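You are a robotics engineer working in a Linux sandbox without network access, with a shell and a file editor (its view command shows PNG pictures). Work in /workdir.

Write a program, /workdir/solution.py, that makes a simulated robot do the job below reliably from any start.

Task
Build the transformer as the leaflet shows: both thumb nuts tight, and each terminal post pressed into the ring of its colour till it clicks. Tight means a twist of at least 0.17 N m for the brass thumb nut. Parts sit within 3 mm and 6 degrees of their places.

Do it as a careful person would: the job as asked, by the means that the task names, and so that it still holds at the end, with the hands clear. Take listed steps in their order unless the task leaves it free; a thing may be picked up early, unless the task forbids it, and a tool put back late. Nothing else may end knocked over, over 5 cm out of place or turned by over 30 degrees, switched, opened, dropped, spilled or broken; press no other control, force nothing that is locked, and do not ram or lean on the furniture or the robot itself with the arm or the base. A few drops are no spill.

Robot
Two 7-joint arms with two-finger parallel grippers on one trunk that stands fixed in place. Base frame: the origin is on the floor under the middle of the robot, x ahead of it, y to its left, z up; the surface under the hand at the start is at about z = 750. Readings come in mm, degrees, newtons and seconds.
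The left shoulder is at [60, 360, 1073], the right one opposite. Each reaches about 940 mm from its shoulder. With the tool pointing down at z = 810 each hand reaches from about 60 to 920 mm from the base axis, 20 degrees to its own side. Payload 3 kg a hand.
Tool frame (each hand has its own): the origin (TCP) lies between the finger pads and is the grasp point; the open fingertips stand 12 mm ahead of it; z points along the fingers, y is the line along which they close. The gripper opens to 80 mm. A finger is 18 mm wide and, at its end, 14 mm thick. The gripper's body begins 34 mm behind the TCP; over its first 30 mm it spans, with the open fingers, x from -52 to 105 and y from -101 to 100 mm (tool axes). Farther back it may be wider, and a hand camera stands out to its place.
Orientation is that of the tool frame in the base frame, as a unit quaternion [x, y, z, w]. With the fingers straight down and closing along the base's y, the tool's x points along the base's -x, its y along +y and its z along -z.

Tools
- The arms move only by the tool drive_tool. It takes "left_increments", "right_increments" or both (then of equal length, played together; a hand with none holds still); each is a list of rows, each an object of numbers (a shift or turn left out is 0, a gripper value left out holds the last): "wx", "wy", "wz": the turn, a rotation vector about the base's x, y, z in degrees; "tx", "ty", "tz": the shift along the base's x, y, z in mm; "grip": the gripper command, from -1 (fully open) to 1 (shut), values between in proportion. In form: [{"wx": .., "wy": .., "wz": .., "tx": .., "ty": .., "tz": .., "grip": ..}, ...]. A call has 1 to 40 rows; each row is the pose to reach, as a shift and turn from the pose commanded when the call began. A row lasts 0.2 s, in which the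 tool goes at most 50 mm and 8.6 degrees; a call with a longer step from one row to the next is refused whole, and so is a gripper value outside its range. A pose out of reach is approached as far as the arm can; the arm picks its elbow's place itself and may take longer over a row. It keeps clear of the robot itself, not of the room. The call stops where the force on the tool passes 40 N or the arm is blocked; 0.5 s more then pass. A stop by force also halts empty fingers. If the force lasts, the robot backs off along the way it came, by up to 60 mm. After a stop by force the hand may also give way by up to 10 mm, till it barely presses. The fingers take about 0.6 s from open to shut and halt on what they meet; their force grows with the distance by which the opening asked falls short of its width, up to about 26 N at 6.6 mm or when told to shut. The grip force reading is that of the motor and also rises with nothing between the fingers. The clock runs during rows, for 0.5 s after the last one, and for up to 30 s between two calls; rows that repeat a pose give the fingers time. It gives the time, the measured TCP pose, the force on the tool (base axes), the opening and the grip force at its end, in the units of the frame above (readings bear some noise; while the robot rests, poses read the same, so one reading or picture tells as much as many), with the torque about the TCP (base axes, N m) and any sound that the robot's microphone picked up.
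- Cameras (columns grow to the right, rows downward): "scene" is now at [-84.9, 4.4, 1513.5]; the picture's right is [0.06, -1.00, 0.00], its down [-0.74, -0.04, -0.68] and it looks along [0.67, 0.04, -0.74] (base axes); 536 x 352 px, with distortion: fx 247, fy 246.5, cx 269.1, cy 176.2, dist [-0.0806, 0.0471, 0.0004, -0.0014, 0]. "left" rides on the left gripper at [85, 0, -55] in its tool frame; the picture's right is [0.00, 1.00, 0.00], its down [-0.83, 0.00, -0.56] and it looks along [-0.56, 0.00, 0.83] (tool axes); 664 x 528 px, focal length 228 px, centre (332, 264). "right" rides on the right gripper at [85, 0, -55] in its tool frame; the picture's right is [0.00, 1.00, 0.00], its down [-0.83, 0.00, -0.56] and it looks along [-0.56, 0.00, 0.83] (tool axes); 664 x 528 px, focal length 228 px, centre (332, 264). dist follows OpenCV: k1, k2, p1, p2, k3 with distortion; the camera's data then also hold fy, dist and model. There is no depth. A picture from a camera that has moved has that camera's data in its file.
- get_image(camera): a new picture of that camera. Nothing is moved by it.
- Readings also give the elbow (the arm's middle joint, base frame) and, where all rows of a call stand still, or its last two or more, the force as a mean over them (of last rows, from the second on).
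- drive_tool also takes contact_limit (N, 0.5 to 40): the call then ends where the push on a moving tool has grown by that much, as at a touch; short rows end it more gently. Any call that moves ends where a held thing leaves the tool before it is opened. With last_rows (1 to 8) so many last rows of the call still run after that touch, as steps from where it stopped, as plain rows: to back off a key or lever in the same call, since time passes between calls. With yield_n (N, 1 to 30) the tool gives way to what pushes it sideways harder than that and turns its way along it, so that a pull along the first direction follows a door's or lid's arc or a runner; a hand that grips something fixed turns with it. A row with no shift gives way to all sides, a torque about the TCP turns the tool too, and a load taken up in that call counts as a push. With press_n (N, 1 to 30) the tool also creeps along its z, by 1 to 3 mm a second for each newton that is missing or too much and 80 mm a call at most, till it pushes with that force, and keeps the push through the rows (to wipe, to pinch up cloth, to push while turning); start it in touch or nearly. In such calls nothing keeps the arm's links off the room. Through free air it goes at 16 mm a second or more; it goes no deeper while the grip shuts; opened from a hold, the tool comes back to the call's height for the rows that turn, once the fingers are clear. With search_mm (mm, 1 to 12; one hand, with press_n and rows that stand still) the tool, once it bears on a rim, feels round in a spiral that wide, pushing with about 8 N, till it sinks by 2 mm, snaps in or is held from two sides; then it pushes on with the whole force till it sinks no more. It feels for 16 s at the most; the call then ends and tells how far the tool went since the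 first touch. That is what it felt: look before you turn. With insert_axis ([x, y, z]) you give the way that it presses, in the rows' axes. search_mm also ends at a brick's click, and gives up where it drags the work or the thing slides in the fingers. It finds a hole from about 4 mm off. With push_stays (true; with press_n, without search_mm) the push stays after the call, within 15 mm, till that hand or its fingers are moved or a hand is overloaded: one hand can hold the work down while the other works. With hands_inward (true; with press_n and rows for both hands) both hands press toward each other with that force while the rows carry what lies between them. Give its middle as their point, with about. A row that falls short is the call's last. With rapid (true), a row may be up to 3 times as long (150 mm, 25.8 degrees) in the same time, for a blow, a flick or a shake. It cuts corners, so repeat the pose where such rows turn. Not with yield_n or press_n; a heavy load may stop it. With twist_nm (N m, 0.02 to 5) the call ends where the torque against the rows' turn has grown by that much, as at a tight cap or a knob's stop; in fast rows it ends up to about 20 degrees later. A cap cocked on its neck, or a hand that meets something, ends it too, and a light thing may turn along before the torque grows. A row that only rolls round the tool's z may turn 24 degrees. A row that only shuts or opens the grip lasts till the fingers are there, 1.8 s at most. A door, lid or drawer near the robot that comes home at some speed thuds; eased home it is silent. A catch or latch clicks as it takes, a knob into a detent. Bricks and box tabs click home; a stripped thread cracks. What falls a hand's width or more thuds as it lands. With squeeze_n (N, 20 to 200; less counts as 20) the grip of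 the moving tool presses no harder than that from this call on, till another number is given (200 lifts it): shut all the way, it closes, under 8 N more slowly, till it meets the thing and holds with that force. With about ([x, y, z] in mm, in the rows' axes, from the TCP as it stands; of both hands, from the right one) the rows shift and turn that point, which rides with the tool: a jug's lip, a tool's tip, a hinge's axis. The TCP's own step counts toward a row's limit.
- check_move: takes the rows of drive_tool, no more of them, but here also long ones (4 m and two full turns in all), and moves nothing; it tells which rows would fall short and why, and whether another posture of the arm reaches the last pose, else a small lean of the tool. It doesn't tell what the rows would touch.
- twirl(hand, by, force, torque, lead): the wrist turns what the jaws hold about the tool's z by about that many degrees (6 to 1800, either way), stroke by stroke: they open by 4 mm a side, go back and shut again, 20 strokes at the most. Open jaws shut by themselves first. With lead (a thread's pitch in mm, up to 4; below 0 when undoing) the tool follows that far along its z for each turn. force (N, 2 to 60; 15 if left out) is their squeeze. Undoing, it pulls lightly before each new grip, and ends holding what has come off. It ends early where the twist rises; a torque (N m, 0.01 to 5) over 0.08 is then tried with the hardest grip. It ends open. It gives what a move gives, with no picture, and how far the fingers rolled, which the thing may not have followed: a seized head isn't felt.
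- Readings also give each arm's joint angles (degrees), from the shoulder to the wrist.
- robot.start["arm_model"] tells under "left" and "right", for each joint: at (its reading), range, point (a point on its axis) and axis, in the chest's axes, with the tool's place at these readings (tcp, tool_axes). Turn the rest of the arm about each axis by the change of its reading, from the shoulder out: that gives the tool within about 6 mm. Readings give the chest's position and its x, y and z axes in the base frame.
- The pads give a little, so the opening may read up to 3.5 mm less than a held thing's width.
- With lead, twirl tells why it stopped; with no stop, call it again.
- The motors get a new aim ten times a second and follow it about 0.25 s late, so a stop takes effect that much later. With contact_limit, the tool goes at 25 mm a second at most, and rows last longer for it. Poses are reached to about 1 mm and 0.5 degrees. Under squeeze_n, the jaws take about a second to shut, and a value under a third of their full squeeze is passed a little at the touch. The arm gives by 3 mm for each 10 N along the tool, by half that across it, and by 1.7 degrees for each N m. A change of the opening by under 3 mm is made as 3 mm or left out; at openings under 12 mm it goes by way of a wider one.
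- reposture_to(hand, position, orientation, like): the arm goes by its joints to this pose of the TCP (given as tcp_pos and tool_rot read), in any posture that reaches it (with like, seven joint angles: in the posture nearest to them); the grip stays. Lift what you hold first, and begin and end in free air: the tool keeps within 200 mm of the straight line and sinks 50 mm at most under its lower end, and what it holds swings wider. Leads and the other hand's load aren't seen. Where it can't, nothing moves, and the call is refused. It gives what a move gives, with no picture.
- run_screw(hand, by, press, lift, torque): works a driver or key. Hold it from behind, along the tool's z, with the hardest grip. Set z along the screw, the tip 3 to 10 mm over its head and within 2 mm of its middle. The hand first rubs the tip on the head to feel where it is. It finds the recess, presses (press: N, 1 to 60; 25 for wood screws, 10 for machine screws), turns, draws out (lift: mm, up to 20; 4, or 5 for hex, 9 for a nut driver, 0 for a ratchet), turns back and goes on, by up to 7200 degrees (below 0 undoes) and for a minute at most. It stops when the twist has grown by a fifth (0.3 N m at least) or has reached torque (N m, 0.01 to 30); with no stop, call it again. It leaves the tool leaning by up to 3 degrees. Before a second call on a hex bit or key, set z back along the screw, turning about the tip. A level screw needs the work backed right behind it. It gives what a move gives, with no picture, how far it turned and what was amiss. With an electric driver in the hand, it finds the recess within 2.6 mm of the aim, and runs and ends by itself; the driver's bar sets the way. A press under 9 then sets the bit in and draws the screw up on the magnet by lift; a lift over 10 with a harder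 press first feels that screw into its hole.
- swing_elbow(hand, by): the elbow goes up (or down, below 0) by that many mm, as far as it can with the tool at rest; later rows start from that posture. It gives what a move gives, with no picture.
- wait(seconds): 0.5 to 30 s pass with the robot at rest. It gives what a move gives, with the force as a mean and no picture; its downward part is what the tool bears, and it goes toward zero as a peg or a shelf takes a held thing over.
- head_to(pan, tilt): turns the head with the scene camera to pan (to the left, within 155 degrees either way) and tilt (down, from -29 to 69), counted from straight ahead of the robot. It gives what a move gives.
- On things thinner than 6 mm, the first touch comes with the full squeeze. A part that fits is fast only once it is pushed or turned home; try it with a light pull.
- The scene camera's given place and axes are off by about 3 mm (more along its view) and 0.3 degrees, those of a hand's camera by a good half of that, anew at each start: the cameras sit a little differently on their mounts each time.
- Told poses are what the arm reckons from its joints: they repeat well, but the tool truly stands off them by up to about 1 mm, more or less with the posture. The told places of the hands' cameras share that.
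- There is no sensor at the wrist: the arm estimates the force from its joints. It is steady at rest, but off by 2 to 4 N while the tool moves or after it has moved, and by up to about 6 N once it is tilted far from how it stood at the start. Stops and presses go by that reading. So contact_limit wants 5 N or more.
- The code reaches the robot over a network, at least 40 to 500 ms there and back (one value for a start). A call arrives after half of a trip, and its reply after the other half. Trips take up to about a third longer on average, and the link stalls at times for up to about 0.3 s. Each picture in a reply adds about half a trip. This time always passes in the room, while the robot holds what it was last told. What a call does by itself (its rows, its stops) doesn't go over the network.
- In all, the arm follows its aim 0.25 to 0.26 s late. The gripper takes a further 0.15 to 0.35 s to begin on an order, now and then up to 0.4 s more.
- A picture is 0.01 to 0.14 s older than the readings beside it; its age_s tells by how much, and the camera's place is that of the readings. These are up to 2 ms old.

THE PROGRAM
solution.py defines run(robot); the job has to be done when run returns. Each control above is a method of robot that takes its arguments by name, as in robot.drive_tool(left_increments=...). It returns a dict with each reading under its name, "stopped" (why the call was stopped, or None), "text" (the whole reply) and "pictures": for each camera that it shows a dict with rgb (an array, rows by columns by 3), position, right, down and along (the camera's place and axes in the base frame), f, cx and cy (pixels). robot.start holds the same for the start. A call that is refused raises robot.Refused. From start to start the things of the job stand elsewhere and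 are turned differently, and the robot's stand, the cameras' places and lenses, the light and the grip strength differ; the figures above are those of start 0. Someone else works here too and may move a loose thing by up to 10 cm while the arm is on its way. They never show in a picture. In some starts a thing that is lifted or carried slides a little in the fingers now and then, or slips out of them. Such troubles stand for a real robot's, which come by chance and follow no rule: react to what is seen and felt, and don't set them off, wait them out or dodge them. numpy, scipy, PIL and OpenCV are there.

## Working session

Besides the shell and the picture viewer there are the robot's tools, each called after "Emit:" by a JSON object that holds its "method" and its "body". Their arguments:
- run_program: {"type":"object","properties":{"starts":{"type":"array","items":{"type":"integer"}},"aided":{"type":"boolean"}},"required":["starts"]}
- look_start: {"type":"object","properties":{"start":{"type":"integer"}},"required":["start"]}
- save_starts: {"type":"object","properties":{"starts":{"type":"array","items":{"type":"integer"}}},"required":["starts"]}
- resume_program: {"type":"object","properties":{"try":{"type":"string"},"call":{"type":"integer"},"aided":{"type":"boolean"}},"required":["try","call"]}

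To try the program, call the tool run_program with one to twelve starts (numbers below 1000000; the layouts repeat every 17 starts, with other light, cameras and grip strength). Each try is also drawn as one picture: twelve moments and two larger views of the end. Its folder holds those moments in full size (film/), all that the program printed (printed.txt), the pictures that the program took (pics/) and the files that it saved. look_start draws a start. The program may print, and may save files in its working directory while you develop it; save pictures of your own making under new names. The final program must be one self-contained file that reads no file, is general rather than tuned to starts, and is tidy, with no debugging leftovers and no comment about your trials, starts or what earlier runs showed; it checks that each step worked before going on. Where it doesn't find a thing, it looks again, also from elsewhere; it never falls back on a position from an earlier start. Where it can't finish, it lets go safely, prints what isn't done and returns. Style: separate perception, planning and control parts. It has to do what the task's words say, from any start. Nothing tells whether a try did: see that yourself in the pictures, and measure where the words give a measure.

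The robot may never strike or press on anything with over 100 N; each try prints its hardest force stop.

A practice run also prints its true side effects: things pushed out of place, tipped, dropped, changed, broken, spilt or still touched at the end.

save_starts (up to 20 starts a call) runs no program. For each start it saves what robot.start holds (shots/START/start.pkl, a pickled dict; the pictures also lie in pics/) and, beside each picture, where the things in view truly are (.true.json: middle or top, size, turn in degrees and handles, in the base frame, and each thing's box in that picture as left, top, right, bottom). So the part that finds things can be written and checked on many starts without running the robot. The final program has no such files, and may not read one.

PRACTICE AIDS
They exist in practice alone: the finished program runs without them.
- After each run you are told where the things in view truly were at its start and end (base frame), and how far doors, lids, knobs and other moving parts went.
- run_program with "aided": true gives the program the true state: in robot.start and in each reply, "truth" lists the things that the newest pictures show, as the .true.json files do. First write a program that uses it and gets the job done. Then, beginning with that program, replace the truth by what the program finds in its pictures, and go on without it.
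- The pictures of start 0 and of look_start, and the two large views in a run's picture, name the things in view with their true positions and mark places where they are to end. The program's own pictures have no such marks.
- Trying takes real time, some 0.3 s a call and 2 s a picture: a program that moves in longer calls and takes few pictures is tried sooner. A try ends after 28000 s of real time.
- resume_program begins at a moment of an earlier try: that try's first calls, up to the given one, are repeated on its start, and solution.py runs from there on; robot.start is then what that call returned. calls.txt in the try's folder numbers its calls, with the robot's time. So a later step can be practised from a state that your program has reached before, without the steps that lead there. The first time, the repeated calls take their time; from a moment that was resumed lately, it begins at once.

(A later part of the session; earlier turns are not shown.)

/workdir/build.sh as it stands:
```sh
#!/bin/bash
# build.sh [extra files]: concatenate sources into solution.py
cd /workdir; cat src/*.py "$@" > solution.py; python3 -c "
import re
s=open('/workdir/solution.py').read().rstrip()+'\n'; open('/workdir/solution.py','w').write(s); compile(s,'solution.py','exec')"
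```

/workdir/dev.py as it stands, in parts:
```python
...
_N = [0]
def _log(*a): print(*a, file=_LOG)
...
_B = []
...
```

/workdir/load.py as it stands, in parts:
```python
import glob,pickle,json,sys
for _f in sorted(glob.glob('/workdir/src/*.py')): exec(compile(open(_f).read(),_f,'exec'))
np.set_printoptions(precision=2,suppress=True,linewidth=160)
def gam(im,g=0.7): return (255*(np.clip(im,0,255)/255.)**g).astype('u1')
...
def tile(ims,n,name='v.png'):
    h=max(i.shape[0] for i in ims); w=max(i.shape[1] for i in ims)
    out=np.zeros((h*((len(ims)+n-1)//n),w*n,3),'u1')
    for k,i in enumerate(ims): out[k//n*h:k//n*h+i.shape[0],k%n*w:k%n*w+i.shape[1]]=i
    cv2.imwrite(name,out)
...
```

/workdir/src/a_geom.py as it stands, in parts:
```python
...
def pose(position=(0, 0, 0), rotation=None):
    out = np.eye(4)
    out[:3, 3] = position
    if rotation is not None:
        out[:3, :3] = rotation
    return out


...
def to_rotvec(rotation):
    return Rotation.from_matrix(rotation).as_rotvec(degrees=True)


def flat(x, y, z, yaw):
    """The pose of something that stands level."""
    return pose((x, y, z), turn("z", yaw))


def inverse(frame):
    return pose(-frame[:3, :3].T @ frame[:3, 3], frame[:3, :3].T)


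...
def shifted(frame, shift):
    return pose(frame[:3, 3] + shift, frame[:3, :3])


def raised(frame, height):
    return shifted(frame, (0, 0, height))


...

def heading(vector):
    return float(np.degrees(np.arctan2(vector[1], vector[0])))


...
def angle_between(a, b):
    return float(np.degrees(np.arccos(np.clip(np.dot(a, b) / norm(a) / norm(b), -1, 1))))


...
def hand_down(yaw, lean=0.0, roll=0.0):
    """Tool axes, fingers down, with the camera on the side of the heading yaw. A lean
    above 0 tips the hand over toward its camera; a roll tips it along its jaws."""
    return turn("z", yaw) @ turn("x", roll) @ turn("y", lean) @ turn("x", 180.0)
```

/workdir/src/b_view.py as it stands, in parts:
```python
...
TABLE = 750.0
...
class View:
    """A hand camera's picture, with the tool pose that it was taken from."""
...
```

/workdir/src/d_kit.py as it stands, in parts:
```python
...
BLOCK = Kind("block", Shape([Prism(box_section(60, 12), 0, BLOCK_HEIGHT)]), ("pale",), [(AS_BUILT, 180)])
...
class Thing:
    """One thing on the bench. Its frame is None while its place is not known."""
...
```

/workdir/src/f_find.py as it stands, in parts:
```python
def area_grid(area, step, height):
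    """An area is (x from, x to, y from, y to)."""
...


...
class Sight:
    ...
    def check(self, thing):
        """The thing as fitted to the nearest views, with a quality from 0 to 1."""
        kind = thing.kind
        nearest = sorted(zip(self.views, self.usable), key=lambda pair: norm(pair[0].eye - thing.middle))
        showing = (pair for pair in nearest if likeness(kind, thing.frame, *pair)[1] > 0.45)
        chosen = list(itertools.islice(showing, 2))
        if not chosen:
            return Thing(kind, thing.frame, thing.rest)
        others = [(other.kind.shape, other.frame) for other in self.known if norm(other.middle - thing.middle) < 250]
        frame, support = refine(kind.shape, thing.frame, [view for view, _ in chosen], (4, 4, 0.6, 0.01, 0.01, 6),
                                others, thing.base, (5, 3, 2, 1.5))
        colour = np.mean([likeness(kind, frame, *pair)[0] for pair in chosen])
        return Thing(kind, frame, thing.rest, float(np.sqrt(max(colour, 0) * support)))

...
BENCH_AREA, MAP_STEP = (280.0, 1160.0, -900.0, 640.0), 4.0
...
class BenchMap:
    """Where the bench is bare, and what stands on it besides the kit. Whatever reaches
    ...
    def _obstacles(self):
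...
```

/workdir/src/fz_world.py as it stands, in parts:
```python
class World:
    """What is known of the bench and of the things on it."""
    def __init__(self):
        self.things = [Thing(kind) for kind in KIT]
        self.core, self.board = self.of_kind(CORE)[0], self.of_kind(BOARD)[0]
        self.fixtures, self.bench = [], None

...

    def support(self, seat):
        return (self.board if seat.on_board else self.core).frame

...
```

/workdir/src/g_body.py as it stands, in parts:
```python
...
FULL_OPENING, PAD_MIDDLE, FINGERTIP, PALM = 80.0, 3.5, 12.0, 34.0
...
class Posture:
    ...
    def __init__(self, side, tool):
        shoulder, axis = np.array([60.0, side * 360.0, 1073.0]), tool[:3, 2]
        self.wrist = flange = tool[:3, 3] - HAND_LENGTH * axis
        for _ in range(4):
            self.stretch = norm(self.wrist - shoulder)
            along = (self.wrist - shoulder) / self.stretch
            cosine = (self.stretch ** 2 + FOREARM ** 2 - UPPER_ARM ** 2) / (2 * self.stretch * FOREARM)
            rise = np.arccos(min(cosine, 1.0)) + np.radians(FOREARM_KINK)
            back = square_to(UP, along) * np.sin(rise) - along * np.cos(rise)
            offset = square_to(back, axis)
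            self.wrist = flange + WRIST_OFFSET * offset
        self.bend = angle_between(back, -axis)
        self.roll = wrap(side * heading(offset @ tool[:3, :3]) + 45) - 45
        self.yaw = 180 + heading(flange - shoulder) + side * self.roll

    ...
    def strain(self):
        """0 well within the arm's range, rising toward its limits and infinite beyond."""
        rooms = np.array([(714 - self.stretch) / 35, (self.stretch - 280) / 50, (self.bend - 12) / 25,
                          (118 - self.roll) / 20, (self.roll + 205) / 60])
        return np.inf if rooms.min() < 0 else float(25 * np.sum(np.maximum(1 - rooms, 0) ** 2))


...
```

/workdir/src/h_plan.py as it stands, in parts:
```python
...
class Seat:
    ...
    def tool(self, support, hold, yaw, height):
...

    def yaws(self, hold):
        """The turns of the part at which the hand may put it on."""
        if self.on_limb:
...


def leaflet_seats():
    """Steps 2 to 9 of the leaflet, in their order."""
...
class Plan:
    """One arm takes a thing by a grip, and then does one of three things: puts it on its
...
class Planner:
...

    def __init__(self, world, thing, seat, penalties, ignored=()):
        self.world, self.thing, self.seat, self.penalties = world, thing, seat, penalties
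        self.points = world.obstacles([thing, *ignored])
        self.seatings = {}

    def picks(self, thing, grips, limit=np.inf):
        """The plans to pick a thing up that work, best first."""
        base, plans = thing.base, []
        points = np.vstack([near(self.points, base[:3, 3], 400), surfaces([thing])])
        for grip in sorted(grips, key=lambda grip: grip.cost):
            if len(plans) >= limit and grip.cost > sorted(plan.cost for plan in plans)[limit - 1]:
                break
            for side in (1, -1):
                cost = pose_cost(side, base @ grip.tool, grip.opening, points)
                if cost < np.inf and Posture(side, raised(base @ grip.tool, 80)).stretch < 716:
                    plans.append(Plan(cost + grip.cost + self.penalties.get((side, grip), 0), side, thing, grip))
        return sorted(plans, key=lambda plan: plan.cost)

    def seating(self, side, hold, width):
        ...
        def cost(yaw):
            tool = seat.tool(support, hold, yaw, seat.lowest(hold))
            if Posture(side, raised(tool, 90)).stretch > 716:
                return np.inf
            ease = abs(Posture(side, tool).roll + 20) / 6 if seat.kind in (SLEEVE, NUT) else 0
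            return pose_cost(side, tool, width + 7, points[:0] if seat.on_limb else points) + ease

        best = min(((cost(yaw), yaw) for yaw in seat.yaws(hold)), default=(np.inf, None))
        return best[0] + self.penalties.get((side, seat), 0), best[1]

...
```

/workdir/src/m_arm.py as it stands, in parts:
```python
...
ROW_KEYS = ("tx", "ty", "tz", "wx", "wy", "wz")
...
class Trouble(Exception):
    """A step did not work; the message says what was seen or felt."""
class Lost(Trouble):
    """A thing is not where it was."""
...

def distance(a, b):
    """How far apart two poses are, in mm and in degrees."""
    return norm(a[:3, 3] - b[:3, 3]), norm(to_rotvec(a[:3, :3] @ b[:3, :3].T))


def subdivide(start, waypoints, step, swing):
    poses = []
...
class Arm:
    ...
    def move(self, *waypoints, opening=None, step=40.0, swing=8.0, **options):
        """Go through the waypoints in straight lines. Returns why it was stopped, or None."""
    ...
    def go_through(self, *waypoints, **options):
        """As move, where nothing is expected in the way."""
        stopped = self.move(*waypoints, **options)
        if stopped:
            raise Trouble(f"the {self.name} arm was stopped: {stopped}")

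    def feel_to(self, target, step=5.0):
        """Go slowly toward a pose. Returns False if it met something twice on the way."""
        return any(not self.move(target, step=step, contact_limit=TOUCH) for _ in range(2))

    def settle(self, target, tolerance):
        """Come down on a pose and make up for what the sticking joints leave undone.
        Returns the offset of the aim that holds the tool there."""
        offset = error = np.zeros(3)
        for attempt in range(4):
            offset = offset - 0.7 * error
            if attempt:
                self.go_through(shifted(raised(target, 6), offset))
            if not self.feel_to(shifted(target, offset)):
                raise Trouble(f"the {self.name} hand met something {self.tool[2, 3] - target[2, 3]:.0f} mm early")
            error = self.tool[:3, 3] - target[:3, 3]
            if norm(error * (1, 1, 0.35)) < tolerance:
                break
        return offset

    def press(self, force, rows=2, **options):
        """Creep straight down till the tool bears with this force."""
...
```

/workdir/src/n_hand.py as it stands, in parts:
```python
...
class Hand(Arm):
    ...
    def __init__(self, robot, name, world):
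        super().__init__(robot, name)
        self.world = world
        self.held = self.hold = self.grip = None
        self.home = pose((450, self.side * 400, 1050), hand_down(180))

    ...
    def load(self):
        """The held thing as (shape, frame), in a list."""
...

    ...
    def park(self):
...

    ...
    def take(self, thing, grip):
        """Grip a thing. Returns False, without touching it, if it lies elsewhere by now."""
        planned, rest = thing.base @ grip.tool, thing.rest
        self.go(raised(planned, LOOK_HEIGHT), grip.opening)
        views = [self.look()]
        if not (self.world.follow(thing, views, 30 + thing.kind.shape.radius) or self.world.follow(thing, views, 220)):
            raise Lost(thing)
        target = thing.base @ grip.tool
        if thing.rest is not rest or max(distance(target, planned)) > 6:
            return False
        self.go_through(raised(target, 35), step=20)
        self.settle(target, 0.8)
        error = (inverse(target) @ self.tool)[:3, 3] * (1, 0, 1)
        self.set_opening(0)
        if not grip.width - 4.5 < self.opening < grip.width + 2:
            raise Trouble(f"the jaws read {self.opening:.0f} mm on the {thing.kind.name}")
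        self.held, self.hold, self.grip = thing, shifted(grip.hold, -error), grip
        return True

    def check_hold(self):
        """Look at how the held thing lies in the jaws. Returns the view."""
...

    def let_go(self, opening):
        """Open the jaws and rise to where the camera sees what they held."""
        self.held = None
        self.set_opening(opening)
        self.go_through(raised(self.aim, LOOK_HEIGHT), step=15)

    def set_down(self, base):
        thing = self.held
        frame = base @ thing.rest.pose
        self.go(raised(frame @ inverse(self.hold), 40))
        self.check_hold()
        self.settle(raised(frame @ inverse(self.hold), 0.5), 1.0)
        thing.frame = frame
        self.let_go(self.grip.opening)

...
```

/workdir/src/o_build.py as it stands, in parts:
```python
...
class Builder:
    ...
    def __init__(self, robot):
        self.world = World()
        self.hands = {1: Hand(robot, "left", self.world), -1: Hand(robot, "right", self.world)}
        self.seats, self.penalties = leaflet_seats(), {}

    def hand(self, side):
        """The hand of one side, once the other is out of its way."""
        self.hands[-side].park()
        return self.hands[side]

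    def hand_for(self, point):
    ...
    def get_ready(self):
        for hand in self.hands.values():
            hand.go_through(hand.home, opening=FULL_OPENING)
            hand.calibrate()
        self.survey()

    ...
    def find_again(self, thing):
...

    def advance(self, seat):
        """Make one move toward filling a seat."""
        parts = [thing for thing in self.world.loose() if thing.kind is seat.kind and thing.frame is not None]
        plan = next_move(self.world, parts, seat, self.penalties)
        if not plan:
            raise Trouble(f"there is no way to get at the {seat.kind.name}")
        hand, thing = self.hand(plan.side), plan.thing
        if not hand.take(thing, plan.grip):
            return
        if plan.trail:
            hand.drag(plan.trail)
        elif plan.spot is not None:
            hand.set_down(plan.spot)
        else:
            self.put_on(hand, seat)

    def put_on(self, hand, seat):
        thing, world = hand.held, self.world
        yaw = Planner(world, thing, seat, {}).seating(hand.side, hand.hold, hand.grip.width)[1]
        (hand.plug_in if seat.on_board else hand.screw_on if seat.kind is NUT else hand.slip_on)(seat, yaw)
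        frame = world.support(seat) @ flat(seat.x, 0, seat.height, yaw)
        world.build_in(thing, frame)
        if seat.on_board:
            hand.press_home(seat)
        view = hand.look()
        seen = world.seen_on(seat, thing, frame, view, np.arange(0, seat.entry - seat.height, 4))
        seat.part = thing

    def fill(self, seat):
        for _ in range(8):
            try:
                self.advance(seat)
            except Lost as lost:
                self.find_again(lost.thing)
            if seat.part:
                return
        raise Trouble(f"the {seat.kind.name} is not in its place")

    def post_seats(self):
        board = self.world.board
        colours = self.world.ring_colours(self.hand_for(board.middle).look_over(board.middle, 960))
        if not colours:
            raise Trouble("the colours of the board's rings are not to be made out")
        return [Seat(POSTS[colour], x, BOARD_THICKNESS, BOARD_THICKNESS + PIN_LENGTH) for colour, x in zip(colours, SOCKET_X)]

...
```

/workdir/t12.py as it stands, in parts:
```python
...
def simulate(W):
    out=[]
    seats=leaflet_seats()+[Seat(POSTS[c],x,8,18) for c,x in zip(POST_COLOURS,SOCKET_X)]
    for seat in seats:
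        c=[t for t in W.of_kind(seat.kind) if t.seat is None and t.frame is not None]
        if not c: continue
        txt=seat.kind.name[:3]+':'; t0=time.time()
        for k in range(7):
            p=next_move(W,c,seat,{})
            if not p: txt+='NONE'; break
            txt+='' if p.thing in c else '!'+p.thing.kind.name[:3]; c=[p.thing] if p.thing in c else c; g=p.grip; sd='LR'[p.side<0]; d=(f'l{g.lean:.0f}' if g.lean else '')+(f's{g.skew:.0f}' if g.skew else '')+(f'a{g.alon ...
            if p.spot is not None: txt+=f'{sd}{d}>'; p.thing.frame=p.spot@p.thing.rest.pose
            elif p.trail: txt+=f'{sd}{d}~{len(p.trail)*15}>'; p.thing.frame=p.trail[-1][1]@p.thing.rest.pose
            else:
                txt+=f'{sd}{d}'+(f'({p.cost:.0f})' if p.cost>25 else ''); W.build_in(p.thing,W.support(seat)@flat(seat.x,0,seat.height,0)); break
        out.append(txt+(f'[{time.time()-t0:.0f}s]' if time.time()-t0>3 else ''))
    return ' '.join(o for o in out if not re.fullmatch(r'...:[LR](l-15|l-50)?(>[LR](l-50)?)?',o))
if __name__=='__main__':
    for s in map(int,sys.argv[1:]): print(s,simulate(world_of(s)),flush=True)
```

```bash
cd /workdir && cat > ed.py <<'EOF'
def sub(f,a,b,n=1):
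    f=f if '.py' in f else [x for x in __import__('glob').glob('/workdir/src/*.py') if x.split('/')[-1].startswith(f+'_')][0]
    s=open(f).read(); assert s.count(a)==n,(f,a,s.count(a)); open(f,'w').write(s.replace(a,b))
def cut(f,a,b,new):
    "replace from a up to (not including) b; b=None: to the end"
    f=f if '.py' in f else [x for x in __import__('glob').glob('/workdir/src/*.py') if x.split('/')[-1].startswith(f+'_')][0]
    s=open(f).read(); assert s.count(a)==1,(f,a,s.count(a)); i=s.index(a); j=len(s) if b is None else s.index(b,i+1); open(f,'w').write(s[:i]+new+s[j:])
EOF
python3 - <<'EOF'
from ed import *
sub('f','''        return Thing(kind, frame, thing.rest, float(np.sqrt(max(colour, 0) * support)))''',
'''        frame = raised(frame, TABLE - (frame @ inverse(thing.rest.pose))[2, 3])
        return Thing(kind, frame, thing.rest, float(np.sqrt(max(colour, 0) * support)))''')
sub('fz','self.fixtures, self.bench = [], None','self.fixtures, self.bench, self.mishaps = [], None, []')
sub('fz','''    def support(self, seat):''','''    def wariness(self, side, tool):
        """A cost for poses like those at which this arm has run into trouble."""
        return sum(25 * np.exp(-norm(np.divide(distance(tool, other), (60, 25))) ** 2)
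                   for arm, other in self.mishaps if arm == side)

    def support(self, seat):''')
sub('m','''def distance(a, b):
    """How far apart two poses are, in mm and in degrees."""
    return norm(a[:3, 3] - b[:3, 3]), norm(to_rotvec(a[:3, :3] @ b[:3, :3].T))


''','')
sub('a','''def heading(''','''def distance(a, b):
    """How far apart two poses are, in mm and in degrees."""
    return norm(a[:3, 3] - b[:3, 3]), norm(to_rotvec(a[:3, :3] @ b[:3, :3].T))


def heading(''')
sub('h','''seat, penalties, ignored=()):
        self.world, self.thing, self.seat, self.penalties = world, thing, seat, penalties''','''seat, ignored=()):
        self.world, self.thing, self.seat = world, thing, seat''')
sub('h','''                    plans.append(Plan(cost + grip.cost + self.penalties.get((side, grip), 0), side, thing, grip))''',
'''                    plans.append(Plan(cost + grip.cost + self.world.wariness(side, base @ grip.tool), side, thing, grip))''')
sub('h','''points[:0] if seat.on_limb else points) + ease

        best = min(((cost(yaw), yaw) for yaw in seat.yaws(hold)), default=(np.inf, None))
        return best[0] + self.penalties.get((side, seat), 0), best[1]''','''points[:0] if seat.on_limb else points) + ease + self.world.wariness(side, tool)

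        return min(((cost(yaw), yaw) for yaw in seat.yaws(hold)), default=(np.inf, None))''')
s=open('src/h_plan.py').read().replace(', penalties','');open('src/h_plan.py','w').write(s)
sub('g','''        self.bend = angle_between(back, -axis)''','''        self.bend = angle_between(back, -axis)
        self.crossing = -side * flange[1]''')
sub('g','''(118 - self.roll) / 20, (self.roll + 205) / 60])''','''(118 - self.roll) / 20, (self.roll + 205) / 60, (300 - self.crossing) / 150])''')
sub('m','''            raise Trouble(f"the {self.name} arm was stopped: {stopped}")
''','''            raise Trouble(f"the {self.name} arm was stopped: {stopped}")
        length, angle = distance(self.tool, self.aim)
        if length > 6 or angle > 3:
            raise Trouble(f"the {self.name} arm fell short by {length:.0f} mm and {angle:.0f} degrees")
''')
sub('m','''            if norm(error * (1, 1, 0.35)) < tolerance:
                break
''','''            if norm(error * (1, 1, 0.35)) < tolerance:
                break
            if norm(error) > 6:
                raise Trouble(f"the {self.name} hand stays {norm(error):.0f} mm off its aim")
''')
sub('n','self.home = pose((450, self.side * 400, 1050), hand_down(180))','self.home = pose((360, self.side * 470, 1150), hand_down(180))')
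sub('n','''    def let_go(self''','''    def has_lost_hold(self):
        return self.opening < self.grip.width - 6

    def back_out(self):
        """After trouble: put a held thing back where it was taken, and clear the work."""
        self.move(self.tool)
        if self.held and not self.has_lost_hold():
            self.set_down(self.held.base, checked=False)
        elif self.held:
            thing, self.held = self.held, None
            thing.frame = flat(*self.tool[:2, 3], TABLE, 0) @ thing.rest.pose
            raise Lost(thing)
        elif self.grip:
            self.let_go(max(self.opening, self.grip.opening))

    def let_go(self''')
sub('n','''    def set_down(self, base):''','''    def set_down(self, base, checked=True):''')
sub('n','''        self.check_hold()
        self.settle(raised''','''        if checked:
            self.check_hold()
        self.settle(raised''')
sub('n','''        planned, rest = thing.base @ grip.tool, thing.rest
''','''        planned, rest, self.grip = thing.base @ grip.tool, thing.rest, grip
''')
sub('n','self.held, self.hold, self.grip = thing, shifted(grip.hold, -error), grip','self.held, self.hold = thing, shifted(grip.hold, -error)')
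sub('o','self.seats, self.penalties = leaflet_seats(), {}','self.seats, self.working = leaflet_seats(), self.hands[1]')
sub('o','''        self.hands[-side].park()
        return self.hands[side]''','''        self.hands[-side].park()
        self.working = self.hands[side]
        return self.working''')
sub('o','''            hand.go_through(hand.home, opening=FULL_OPENING)
''','''            hand.go_through(pose((450, hand.side * 400, 1050), hand_down(180)), opening=FULL_OPENING)
''')
sub('o','parts, seat, self.penalties)','parts, seat)')
sub('o','thing, seat, {})','thing, seat)')
cut('o','    def fill(','    def post_seats','''    def recover(self, trouble):
        hand = self.working
        try:
            if not isinstance(trouble, Lost):
                self.world.mishaps.append((hand.side, hand.aim))
            if hand.held or not isinstance(trouble, Lost):
                hand.back_out()
        except Lost as lost:
            trouble = lost
        if isinstance(trouble, Lost):
            self.find_again(trouble.thing)

    def fill(self, seat):
        troubles = 0
        for _ in range(12):
            try:
                self.advance(seat)
            except Trouble as trouble:
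                troubles += 1
                if troubles > 3:
                    raise
                self.recover(trouble)
            if seat.part:
                return
        raise Trouble(f"the {seat.kind.name} is not in its place")

''')
sub('t12.py','c,seat,{})','c,seat)')
sub('dev.py',"""*extra)
""","""*extra)
                if k == 'drive_tool' and not rep['stopped'] and not o and _B:
                    a = [x for x in _B[0].hands.values() if x.name == h][0]
                    if norm(a.aim[:3, 3] + [rows[-1][q] for q in ROW_KEYS[:3]] - rep[h + '_tcp_pos']) > 6:
                        _log('   SHORT', rep[h + '_joint angles'], s.r.check_move(**{h + '_increments': [{}]})['text'][:300]); _N[0] += 1
""")
EOF
./build.sh dev.py && echo ok
```

```text
ok
```

Emit:
{"method": "run_program", "body": {"starts": [0]}}

```text
start 0: the program ran to its end; ended at 927 s after 395 calls; force stops 0; side effects: tf black is still touched; picture: runs/013_start0/film.png
truly, at the start (base frame, mm): transformer core middle [648.0, 70.0, 820.0], turned -90.0 degrees; green spacer middle [519.0, 54.0, 755.0], turned 163.0 degrees; green spacer middle [604.0, 451.0, 755.0], turned 80.0 degrees; bare copper coil middle [440.0, 293.0, 762.0], turned -12.0 degrees; bare copper coil middle [561.0, 286.0, 762.0], turned -32.0 degrees; green spacer middle [703.0, 446.0, 755.0], turned 32.0 degrees; green spacer middle [552.0, 155.0, 755.0], turned 72.0 degrees; taped coil middle [468.0, 374.0, 760.0], turned -138.0 degrees; taped coil middle [465.0, 172.0, 760.0], turned -140.0 degrees; core yoke middle [765.0, 194.0, 758.0], turned 93.0 degrees; porcelain sleeve middle [585.0, -148.0, 757.0], turned 4.0 degrees; porcelain sleeve middle [531.0, -223.0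, 757.0], turned -112.0 degrees; terminal board middle [708.0, -162.0, 766.0], turned -91.0 degrees; brass thumb nut middle [425.0, -211.0, 757.0], turned -24.0 degrees; brass thumb nut middle [782.0, -71.0, 757.0], turned -67.0 degrees; green terminal post middle [737.0, 36.0, 757.0], turned -92.0 degrees
truly, at the end (base frame, mm): transformer core middle [648.0, 70.0, 820.0], turned -90.0 degrees; green spacer middle [648.0, 105.0, 817.0], turned 90.0 degrees; green spacer middle [648.0, 35.0, 817.0], turned -90.0 degrees; bare copper coil middle [648.0, 35.0, 800.0], turned 90.0 degrees; bare copper coil middle [648.0, 106.0, 800.0], turned -180.0 degrees; green spacer middle [648.0, 105.0, 783.0], turned -89.0 degrees; green spacer middle [648.0, 35.0, 783.0], turned 180.0 degrees; taped coil middle [648.0, 35.0, 832.0], turned -180.0 degrees; taped coil middle [648.0, 105.0, 832.0], turned -90.0 degrees; core yoke middle [649.0, 70.0, 855.0], turned 90.0 degrees; porcelain sleeve middle [648.0, 146.0, 872.0], turned 110.0 degrees; porcelain sleeve middle [648.0, -5.0, 867.0], turned -8.0 degrees; terminal board middle [648.0, 70.0, 880.0], turned -90.0 degrees; brass thumb nut middle [653.0, 284.0, 757.0], turned 81.0 degrees; brass thumb nut middle [648.0, -6.0, 889.0], turned -73.0 degrees; green terminal post middle [737.0, 36.0, 757.0], turned -92.0 degrees
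 line 1462, in back_out
    self.set_down(self.held.base, checked=False)
    ~~~~~~~~~~~~~^^^^^^^^^^^^^^^^^^^^^^^^^^^^^^^
  File "solution.py", line 1714, in g
    if before: _log(before(*a, **k))
                    ~~~~~~^^^^^^^^^
TypeError: <lambda>() got an unexpected keyword argument 'checked'
```

```bash
cd /workdir && cat > lg <<'EOF'
#!/bin/bash
# lg run : the log less plain moves
grep -v -E "^  #[0-9]+ (image|t[0-9]+ [lr] [0-9]+r +(\{'contact_limit': 14.0\} )?\[[^]]*\] F \[[^]]*\] op [0-9.]+ $)" runs/$1/log.txt | cut -c1-${2:-230}
EOF
chmod +x lg; ./lg 013_start0 | sed -n '/ADVANCE.*yoke/,$p' | uniq | head -150; ./lg 013_start0 | sed -n '1,/ADVANCE.*yoke/p' | grep -E "STOP|TROUBLE|SHORT|sound|seen_on"
```

```text
ADVANCE after #208 yoke x0
TAKE left yoke [764.4 194.1 750. ] 92.6 yaw0 l0.0 s0.0 r0.0 a0 g7 j[-35.3 -45.2  11.6 146.1   8.4  78.7 -28.9]
 follow yoke 117 True q0.73 [765.1 194.  750. ] 92.4
 settled err [-0.6 -0.2 -0.1] off [ 0.1 -1.2  0.3]
OVER x0 yaw180
 hold q0.73 [ 3.  -0.1 17.5] d[ 2.8 -0.1  3.6] [ 0. -0.  0.]
 core True q0.81 [648.   69.3 750. ] -89.8
 settled err [ 0.2 -1.  -0.1] off [ 0.2 -1.4  0.9]
 joints [ -3.5  34.4  34.4 100.9 -23.5  52.2 -48.9]
  #230 t398 l 10r {'contact_limit': 14.0} [648.2  65.3 905.5] F [-0.8  0.7 -1.6] op 21.9 STOP stopped in row 10 (left hand): the force on the tool changed by as much as was asked; the commanded pose now lies on the row's line, as 
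  #231 t400 l 5r {'contact_limit': 14.0} [648.3  65.3 905.5] F [-1.3  0.5 -1.4] op 21.9 STOP stopped in row 5 (left hand): the force on the tool changed by as much as was asked; the commanded pose now lies on the row's line, as fa
 height 138.0 (seat 92.0 entry 141.0)
  #232 t408 l 2r {'press_n': 8, 'search_mm': 4} [648.8  70.  859.1] F [-0.3  0.6 -3.1] op 21.9 STOP stopped in row 2 (left hand): it sank and bears again, or is held from two sides; the commanded pose is now the measured one the l
 height 91.6 (seat 92.0 entry 141.0)
 seen_on q0.90 [ 0.5 -0.6  0.3] [ 0.1 -0.  -0.1]
ADVANCE after #235 sleeve x-76.0
TAKE left sleeve [ 584.8 -147.7  750. ] 0.4 yaw30 l0.0 s0.0 r0.0 a0 g7 j[ -3.5  33.6  33.8 101.6 -22.9  51.8 -49.6]
 follow sleeve 42 True q0.70 [ 585.1 -146.8  750. ] 0.3
 settled err [-0.4  0.1  0.3] off [0. 0. 0.]
OVER x-76.0 yaw195
 hold q0.87 [-2.1  0.  17.8] d[-2.4  0.   2.5] [-0.   1.9 -0. ]
 core True q0.80 [647.1  69.9 749.3] -90.2
 settled err [-0.1  0.1  0.4] off [0. 0. 0.]
 joints [ -4.3  25.4  25.6 112.  -14.6  44.  -16. ]
 height 131.3 (seat 108.0 entry 141.0)
 height 109.3 (seat 108.0 entry 141.0)
 seen_on q0.97 [ 0.7 -0.   1.2] [-0.   0.1 -0.1]
ADVANCE after #251 sleeve x76.0
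TAKE left sleeve [ 531.8 -222.6  750. ] 0.5 yaw30 l0.0 s0.0 r0.0 a0 g7 j[ -4.6  23.8  25.9 111.4 -13.2  46.2 -16.9]
 follow sleeve 42 True q0.82 [ 532.2 -221.6  750. ] 0.2
 settled err [-0.5 -0.1 -0.1] off [0. 0. 0.]
OVER x76.0 yaw195
 hold q0.92 [-2.1 -0.  17.4] d[-2.6 -0.   2.5] [0.  1.2 0. ]
 core True q0.83 [647.9  70.3 749.4] -90.1
 settled err [-0.2  0.1  0.7] off [ 0.   0.3 -0.1]
 joints [ 12.5  36.1  23.   94.  -16.9  52.1  -3.7]
 height 132.6 (seat 108.0 entry 141.0)
 height 109.5 (seat 108.0 entry 141.0)
 seen_on q0.97 [ 0.4 -0.5  1. ] [-0.   0.1 -0. ]
ADVANCE after #272 board x0
TAKE right board [ 707.9 -162.4  750. ] -90.4 yaw0 l0.0 s0.0 r0.0 a0 g2 j[-139.8   63.7  139.8  143.4  -35.3   93.    17.1]
 follow board 121 True q0.60 [ 708.1 -161.9  750. ] -90.7
 settled err [-0.2  0.7  0.2] off [0. 0. 0.]
OVER x0 yaw0
 hold q0.63 [ 0.  -0.2 11.9] d[-0.6 -0.2  0.7] [ 0.2 -0.   0. ]
 core True q0.71 [647.6  70.7 750. ] -90.0
 settled err [ 0.  -0.2 -0.4] off [ 0.1 -0.1 -0.5]
 joints [ -3.5  62.3  61.9  77.2 -55.   72.5 -29.5]
 height 130.6 (seat 122.0 entry 141.0)
 height 124.5 (seat 122.0 entry 141.0)
   SHORT [-3.5, 64.2, 61.5, 77.3, -56.7, 71.4, -28.9] every row is in reach
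 seen_on q0.91 [0.8 0.3 1.7] [-0.1 -0.1  0.3]
ADVANCE after #295 nut x-76.0
TAKE left nut [ 425.7 -211.   750. ] -0.4 yaw15 l0.0 s0.0 r0.0 a0 g7 j[-19.8 -44.   -0.3 146.1  -0.5  78.  -20. ]
 follow nut 43 True q0.79 [ 427.2 -210.4  750. ] -0.7
 settled err [-0.1  0.5  0.9] off [0. 0. 0.]
OVER x-76.0 yaw210
  #303 t526 l 17r  [ 470.4 -141.4  841.8] F [-1.1  0.2 -1.7] op 0.0 STOP stopped in row 4 (left hand): the held thing left the tool; the commanded pose is now the measured one
TROUBLE the left arm was stopped: stopped in row 4 (left hand): the held thing left the tool; the commanded pose is now the measured one
TROUBLE the nut is not where it was
 follow nut 200 True q0.82 [ 437.1 -136.6  750. ] -0.3
ADVANCE after #307 nut x-76.0
TAKE left nut [ 437.1 -136.6  750. ] -0.3 yaw195 l0.0 s0.0 r0.0 a0 g7 j[-16.7 -44.3  -2.6 146.4  -1.8  78.  -18.1]
 follow nut 43 True q0.80 [ 435.2 -136.1  750. ] -0.5
 settled err [-0.1 -0.3  0.3] off [0. 0. 0.]
OVER x-76.0 yaw30
  #315 t550 l 11r  [511.1 -34.4 859.9] F [ 0.1  0.3 -1.2] op 0.0 STOP stopped in row 4 (left hand): the held thing left the tool; the commanded pose is now the measured one
TROUBLE the left arm was stopped: stopped in row 4 (left hand): the held thing left the tool; the commanded pose is now the measured one
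TROUBLE the nut is not where it was
 follow nut 200 True q0.87 [482.4 -79.3 750. ] 0.1
ADVANCE after #319 nut x-76.0
TAKE left nut [482.4 -79.3 750. ] 0.1 yaw105 l0.0 s0.0 r0.0 a0 g7 j[-29.6 -44.8   7.2 146.4   5.3  78.  -25.5]
 follow nut 43 True q0.86 [483.5 -75.7 750. ] -0.2
 settled err [ 0.1 -0.2  0. ] off [0. 0. 0.]
OVER x-76.0 yaw120
 hold q0.78 [-1.6  0.1 17.7] d[-1.8  0.1  2.7] [ 0. -0. -0.]
 core True q0.85 [646.9  70.1 749.7] -90.3
 settled err [ 0.1 -0.2 -0.1] off [0. 0. 0.]
 joints [ -8.6  27.5  30.7 109.7 -18.8  47.9 -13.3]
  #332 t614 l twirl {'by': 1800, 'force': 15, 'torque': 0.24, 'lead': 1.0} [646.6 147.7 904.6] F [ 0.6  0.3 -0.1] op 0.0 STOP the grip shut on nothing fingers rolled: 380.0 strokes: 3
 seen_on q0.25 [-0.   0.   8.4] [-0.  0.  0.]
ADVANCE after #335 nut x76.0
TAKE right nut [781.6 -70.8 750. ] -1.1 yaw150 l0.0 s0.0 r0.0 a0 g7 j[-131.    70.7  136.9  142.4  -40.7   99.3   23.6]
 follow nut 43 True q0.79 [780.8 -70.3 750. ] -1.3
 settled err [ 0.   0.5 -0.1] off [ 0.7 -0.1 -0.1]
OVER x76.0 yaw165
 hold q0.89 [-3.4 -0.  16.8] d[-3.1 -0.   1.9] [-0.  0. -0.]
 core True q0.91 [648.6  70.6 749.8] -90.2
 settled err [ 0.  -0.1  0.7] off [ 0.7 -0.3  0.2]
 joints [-16.8  56.6  64.4  91.1 -54.4  68.6  14. ]
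  #352 t707 r twirl {'by': 1800, 'force': 15, 'torque': 0.24, 'lead': 1.0} [648.1  -5.6 901.2] F [2.2 0.9 1. ] op 37.7  fingers rolled: 1010.0 strokes: 7
  #353 t768 r twirl {'by': 1800, 'force': 15, 'torque': 0.24, 'lead': 1.0} [647.2  -5.2 898.9] F [1.  0.8 0.5] op 37.7  fingers rolled: 930.0 strokes: 6
  #354 t838 r twirl {'by': 1800, 'force': 15, 'torque': 0.24, 'lead': 1.0} [647.6  -5.8 897.9] F [0.3 0.6 1. ] op 37.7 STOP the twist at the wrist rose to the torque asked for fingers rolled: 682.0 strokes: 7
 seen_on q0.71 [-0.3 -0.1  1.3] [-0.1  0.   0. ]
 rings ['black', 'red', 'yellow', 'green', 'blue']
ADVANCE after #360 black post x-44.0
TAKE right black post [ 811.7 -158.6  750. ] 84.6 yaw0 l-15 s0 r0 a0 g7 j[  4.  -46.9 -18.2 145.9 -13.4  80.   -6.5]
 follow black post 50 True q0.59 [ 811.2 -159.6  750. ] 88.8
 settled err [-0.  -0.5  0.5] off [0. 0. 0.]
DOWN [515. -50. 750.] -165.0
 hold q0.86 [-13.4  -0.    7.8] d[-2.9 -0.   1.6] [-0.  0.  0.]
 settled err [-0.3  0.4  0.2] off [0. 0. 0.]
ADVANCE after #372 black post x-44.0
TAKE left black post [515. -50. 750.] -165.0 yaw180 l-50.0 s0.0 r0.0 a0.0 g7.0 j[-30.9 -45.    8.2 146.4   6.1  78.2 -26.3]
 follow black post 50 True q0.76 [513.3 -50.7 750. ] -164.2
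 settled err [-0.2 -0.2  0.1] off [ 0.3  0.5 -0.5]
OVER x-44.0 yaw0
 hold q0.62 [ 0.1 -0.2 16.8] d[-1.3 -0.2  1.1] [ 0. -0.  0.]
 core True q0.95 [648.1  74.1 750.5] -89.9
 settled err [0.1 0.7 1.5] off [ 0.3  0.5 -3.3]
 joints [-45.1  50.   63.9 116.9  -7.3  30.8 -78.3]
  #392 t907 l 6r {'contact_limit': 14.0} [648.8 129.8 909.1] F [ 1.4 -0.5  2.5] op 13.8 STOP stopped in row 5 (left hand): the force on the tool changed by as much as was asked; the commanded pose now lies on the row's line, as fa
  #393 t909 l 6r {'contact_limit': 14.0} [649.3 130.  908.9] F [1.6 0.2 2.5] op 13.8 STOP stopped in row 6 (left hand): the force on the tool changed by as much as was asked; the commanded pose now lies on the row's line, as far a
 height 23.5 (seat 8.0 entry 18.0)
  #394 t926 l 2r {'press_n': 8, 'search_mm': 3} [648.9 126.7 908.8] F [ 3.4 -1.2  6.4] op 13.8  the left tool went since the first touch: [0.1, -3.2, -0.4]
 height 23.4 (seat 8.0 entry 18.0)
TROUBLE the black post does not find its socket
Traceback (most recent call last):
  File "solution.py", line 1651, in fill
    self.advance(seat)
    ~~~~~~~~~~~~^^^^^^
  File "solution.py", line 1750, in _advance
    _log(f'ADVANCE after #{_N[0]} {seat.kind.name} x{seat.x}'); _STATES[-_N[0]] = _dump(b); _adv(b, seat)
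                                                                                            ~~~~^^^^^^^^^
  File "solution.py", line 1621, in advance
    self.put_on(hand, seat)
    ~~~~~~~~~~~^^^^^^^^^^^^
  File "solution.py", line 1626, in put_on
    (hand.plug_in if seat.on_board else hand.screw_on if seat.kind is NUT else hand.slip_on)(seat, yaw)
    ~~~~~~~~~~~~~~~~~~~~~~~~~~~~~~~~~~~~~~~~~~~~~~~~~~~~~~~~~~~~~~~~~~~~~~~~~~~~~~~~~~~~~~~~^^^^^^^^^^^
  File "solution.py", line 1544, in plug_in
    raise Trouble(f"the {seat.kind.name} does not find its socket")
<run_path>.Trouble: the black post does not find its socket

During handling of the above exception, another exception occurred:

Traceback (most recent call last):
  File "solution.py", line 1768, in run
    try: _run(_Robot(robot))
         ~~~~^^^^^^^^^^^^^^^
  File "solution.py", line 1683, in run
    Builder(robot).build()
    ~~~~~~~~~~~~~~~~~~~~^^
  File "solution.py", line 1677, in build
    self.fill(seat)
    ~~~~~~~~~^^^^^^
  File "solution.py", line 1656, in fill
    self.recover(trouble)
    ~~~~~~~~~~~~^^^^^^^^^
  File "solution.py", line 1641, in recover
 seen_on q0.92 [-0.4 -0.1 -2.1] [-0.  -0.1  0.6]
TROUBLE the left arm was stopped: stopped in row 6 (left hand): the held thing left the tool; the commanded pose is now the measured one
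TROUBLE the taped coil is not where it was
 seen_on q0.88 [ 0.2 -0.1 -1.4] [0.1 0.1 0.3]
 seen_on q0.90 [ 0.3 -0.8 -0.2] [0.2 0.  0.2]
```

```bash
cd /workdir && sed -n '/#228 /,/#235 /p;/#286 /,/#295 /p;/#326 /,/#335 /p;/#348 /,/#360 /p' runs/013_start0/log.txt | cut -c1-330; python3 -c "
from load import *
import os
fs=sorted(glob.glob('runs/013_start0/pics/*.png')); print([os.path.basename(f)[:5] for f in fs][-32:])"
```

```text
  #228 t394 l 1r  [648.2  65.6 919.2] F [-1.2 -1.  -6.3] op 21.9 
  #229 t395 l 2r {'contact_limit': 14.0} [648.3  65.3 912.4] F [-1.2 -1.  -2.9] op 21.9 
 settled err [ 0.2 -1.  -0.1] off [ 0.2 -1.4  0.9]
 joints [ -3.5  34.4  34.4 100.9 -23.5  52.2 -48.9]
  #230 t398 l 10r {'contact_limit': 14.0} [648.2  65.3 905.5] F [-0.8  0.7 -1.6] op 21.9 STOP stopped in row 10 (left hand): the force on the tool changed by as much as was asked; the commanded pose now lies on the row's line, as far along as the tool got
  #231 t400 l 5r {'contact_limit': 14.0} [648.3  65.3 905.5] F [-1.3  0.5 -1.4] op 21.9 STOP stopped in row 5 (left hand): the force on the tool changed by as much as was asked; the commanded pose now lies on the row's line, as far along as the tool got
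 height 138.0 (seat 92.0 entry 141.0)
  #232 t408 l 2r {'press_n': 8, 'search_mm': 4} [648.8  70.  859.1] F [-0.3  0.6 -3.1] op 21.9 STOP stopped in row 2 (left hand): it sank and bears again, or is held from two sides; the commanded pose is now the measured one the left tool went since the first touch: [0.3, 4.8, -46.1]
 height 91.6 (seat 92.0 entry 141.0)
 height 91.6 (seat 92.0 entry 141.0)
 height 91.6 (seat 92.0 entry 141.0)
 height 91.6 (seat 92.0 entry 141.0)
  #233 t409 l 1r  [648.9  70.  859.2] F [ 0.1  0.5 -0.1] op 30.9 
  #234 t411 l 4r  [648.9  69.9 914. ] F [-0.3  0.5 -0.8] op 30.9 
  #235 image left
  #286 t497 r 1r  [647.5  70.7 912.6] F [ 1.2  0.5 -0.2] op 47.6 
  #287 t498 r 2r {'contact_limit': 14.0} [647.4  70.5 906.5] F [1.4 0.3 0.6] op 47.6 
 settled err [ 0.  -0.2 -0.4] off [ 0.1 -0.1 -0.5]
 joints [ -3.5  62.3  61.9  77.2 -55.   72.5 -29.5]
  #288 t501 r 10r {'contact_limit': 14.0} [647.5  71.  892.5] F [1.5 0.1 0.1] op 47.6 
 height 130.6 (seat 122.0 entry 141.0)
 height 130.6 (seat 122.0 entry 141.0)
  #289 t502 r 2r {'contact_limit': 14.0} [647.5  70.4 886.4] F [0.6 0.1 4. ] op 47.6 
 height 124.5 (seat 122.0 entry 141.0)
  #290 t503 r 1r {'contact_limit': 14.0} [647.6  70.4 886.4] F [-0.8 -0.8  7.8] op 47.6 
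 height 124.5 (seat 122.0 entry 141.0)
  #291 t504 r 1r {'contact_limit': 14.0} [647.6  70.5 886.4] F [-1.9 -2.2 13.3] op 47.6 
  #292 t505 r 1r  [647.7  70.4 886.3] F [1.  1.5 0.4] op 57.6 
   SHORT [-3.5, 64.2, 61.5, 77.3, -56.7, 71.4, -28.9] every row is in reach
  #294 t507 r 4r  [646.5  70.8 934.5] F [1.6 1.7 0.6] op 57.6 
  #295 image right
  #326 t574 l 5r  [483.8 -75.3 860.7] F [-1.3  0.3 -0.8] op 24.1 
  #327 t576 l 9r  [647.6 146.8 930.6] F [-1.3 -0.5 -0.9] op 24.1 
  #328 image left
 hold q0.78 [-1.6  0.1 17.7] d[-1.8  0.1  2.7] [ 0. -0. -0.]
 core True q0.85 [646.9  70.1 749.7] -90.3
  #329 t578 l 1r  [646.3 146.5 926.5] F [-1.6 -0.9 -0.7] op 24.1 
  #330 t579 l 3r {'contact_limit': 14.0} [646.2 146.9 912.2] F [-0.6 -0.9 -1.9] op 24.1 
 settled err [ 0.1 -0.2 -0.1] off [0. 0. 0.]
 joints [ -8.6  27.5  30.7 109.7 -18.8  47.9 -13.3]
  #331 t581 l 6r {'contact_limit': 14.0} [646.3 146.8 905.8] F [-3.   0.   5.8] op 24.1 
  #332 t614 l twirl {'by': 1800, 'force': 15, 'torque': 0.24, 'lead': 1.0} [646.6 147.7 904.6] F [ 0.6  0.3 -0.1] op 0.0 STOP the grip shut on nothing fingers rolled: 380.0 strokes: 3
  #333 t615 l 1r  [646.6 147.7 904.6] F [0.5 0.3 0. ] op 34.0 
  #334 t616 l 4r  [646.3 147.4 960.6] F [ 1.2  0.5 -0.7] op 34.0 
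  #335 image left
  #348 t639 r 3r {'contact_limit': 14.0} [644.9  -7.3 911.3] F [1.8 1.7 0. ] op 24.1 
  #349 t640 r 1r  [645.9  -7.9 917.2] F [ 1.5  1.4 -0.6] op 24.1 
  #350 t641 r 2r {'contact_limit': 14.0} [645.9  -7.9 912.3] F [ 1.4  0.9 -0.1] op 24.1 
 settled err [ 0.  -0.1  0.7] off [ 0.7 -0.3  0.2]
 joints [-16.8  56.6  64.4  91.1 -54.4  68.6  14. ]
  #351 t643 r 6r {'contact_limit': 14.0} [646.   -7.7 904. ] F [0.8 1.  4.3] op 24.1 
  #352 t707 r twirl {'by': 1800, 'force': 15, 'torque': 0.24, 'lead': 1.0} [648.1  -5.6 901.2] F [2.2 0.9 1. ] op 37.7  fingers rolled: 1010.0 strokes: 7
  #353 t768 r twirl {'by': 1800, 'force': 15, 'torque': 0.24, 'lead': 1.0} [647.2  -5.2 898.9] F [1.  0.8 0.5] op 37.7  fingers rolled: 930.0 strokes: 6
  #354 t838 r twirl {'by': 1800, 'force': 15, 'torque': 0.24, 'lead': 1.0} [647.6  -5.8 897.9] F [0.3 0.6 1. ] op 37.7 STOP the twist at the wrist rose to the torque asked for fingers rolled: 682.0 strokes: 7
  #355 t839 r 1r  [647.6  -5.8 897.9] F [0.3 0.6 0.9] op 33.8 
  #356 t840 r 4r  [647.7  -5.8 952.6] F [1.5 0.6 0.3] op 33.8 
  #357 image right
 seen_on q0.71 [-0.3 -0.1  1.3] [-0.1  0.   0. ]
  #358 t845 r 16r  [ 359.3 -469.4 1150.2] F [0.8 0.9 0.1] op 33.8 
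  #359 t848 l 14r  [607.5  70.3 960.3] F [ 0.1 -1.7 -0.2] op 80.1 
  #360 image left
['216_l', '223_l', '230_r', '236_r', '246_r', '249_l', '260_l', '275_l', '278_l', '284_l', '292_l', '294_l', '300_l', '314_l', '318_r', '324_r', '339_r', '342_l', '352_r', '355_l', '364_r', '368_l', '374_l', '382_l', '385_r', '393_r', '407_r', '410_l', '413_r', '419_r', '426_l', '434_l']
```

```bash
cd /workdir && cat > cp.py <<'EOF'
from load import *
import os
def pic(run,n):
    "n: number of the call in log.txt"
    imgs=[(int(m.group(1)),m.group(2)) for m in re.finditer(r'#(\d+) image (\w+)',open(f'/workdir/runs/{run}/log.txt').read())]
    fs=[f for f in sorted(glob.glob(f'/workdir/runs/{run}/pics/*.png')) if not os.path.basename(f).startswith('000')]
    if len(fs)!=len(imgs): fs=fs[len(fs)-len(imgs):]
    f=fs[[i for i,_ in imgs].index(n)]
    p=json.load(open(f[:-4]+'.json')); p['rgb']=cv2.imread(f)[:,:,::-1]
    return p
def state(run,n):
    S,bare=pickle.load(open(f'/workdir/runs/{run}/states.pkl','rb')); st=S[n]; w=World()
    for t,(f,r,s,q) in zip(w.things,st['things']): t.frame,t.rest,t.seat,t.quality=f,None if r is None else t.kind.rests[r],s,q
    w.fixtures=[Thing(BLOCK,f,BLOCK.rests[0]) for f in st['fixtures']]
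    if bare is not None:
        m=w.bench=BenchMap.__new__(BenchMap); m.grid=area_grid(BENCH_AREA,MAP_STEP,TABLE); m.bare=bare
        m.room=ndimage.distance_transform_edt(m.bare)*MAP_STEP; m.points=m._obstacles()
    return w,st
def view(run,n):
    w,st=state(run,n); mount,wood,aim,op,held,hold=st['hands'][st['hand']]
    return View(pic(run,n),op,mount,wood),w,(None if held is None else w.things[held]),hold
def crop(p,box=(150,60,514,400),z=1.5):
    return cv2.resize(gam(p['rgb'][box[1]:box[3],box[0]:box[2],::-1]),None,fx=z,fy=z,interpolation=cv2.INTER_CUBIC)[::-1,::-1]
if __name__=='__main__':
    ns=sys.argv[2:]; tile([crop(pic(sys.argv[1],int(n)),z=1.2 if len(ns)>4 else 1.7) for n in ns],3 if len(ns)>4 else 2)
EOF
grep image runs/013_start0/log.txt | tail -22 | tr -d '\n'; ls runs/013_start0/pics/*.png | wc -l; grep -c image runs/013_start0/log.txt; python3 cp.py 013_start0 235 295 328 335 357 360
```

```text
  #251 image left  #253 image left  #259 image left  #272 image left  #275 image right  #281 image right  #295 image right  #298 image left  #307 image right  #310 image left  #319 image right  #322 image left  #328 image left  #335 image left  #338 image right  #346 image right  #357 image right  #360 image left  #363 image right  #369 image right  #375 image left  #383 image left71
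68
```

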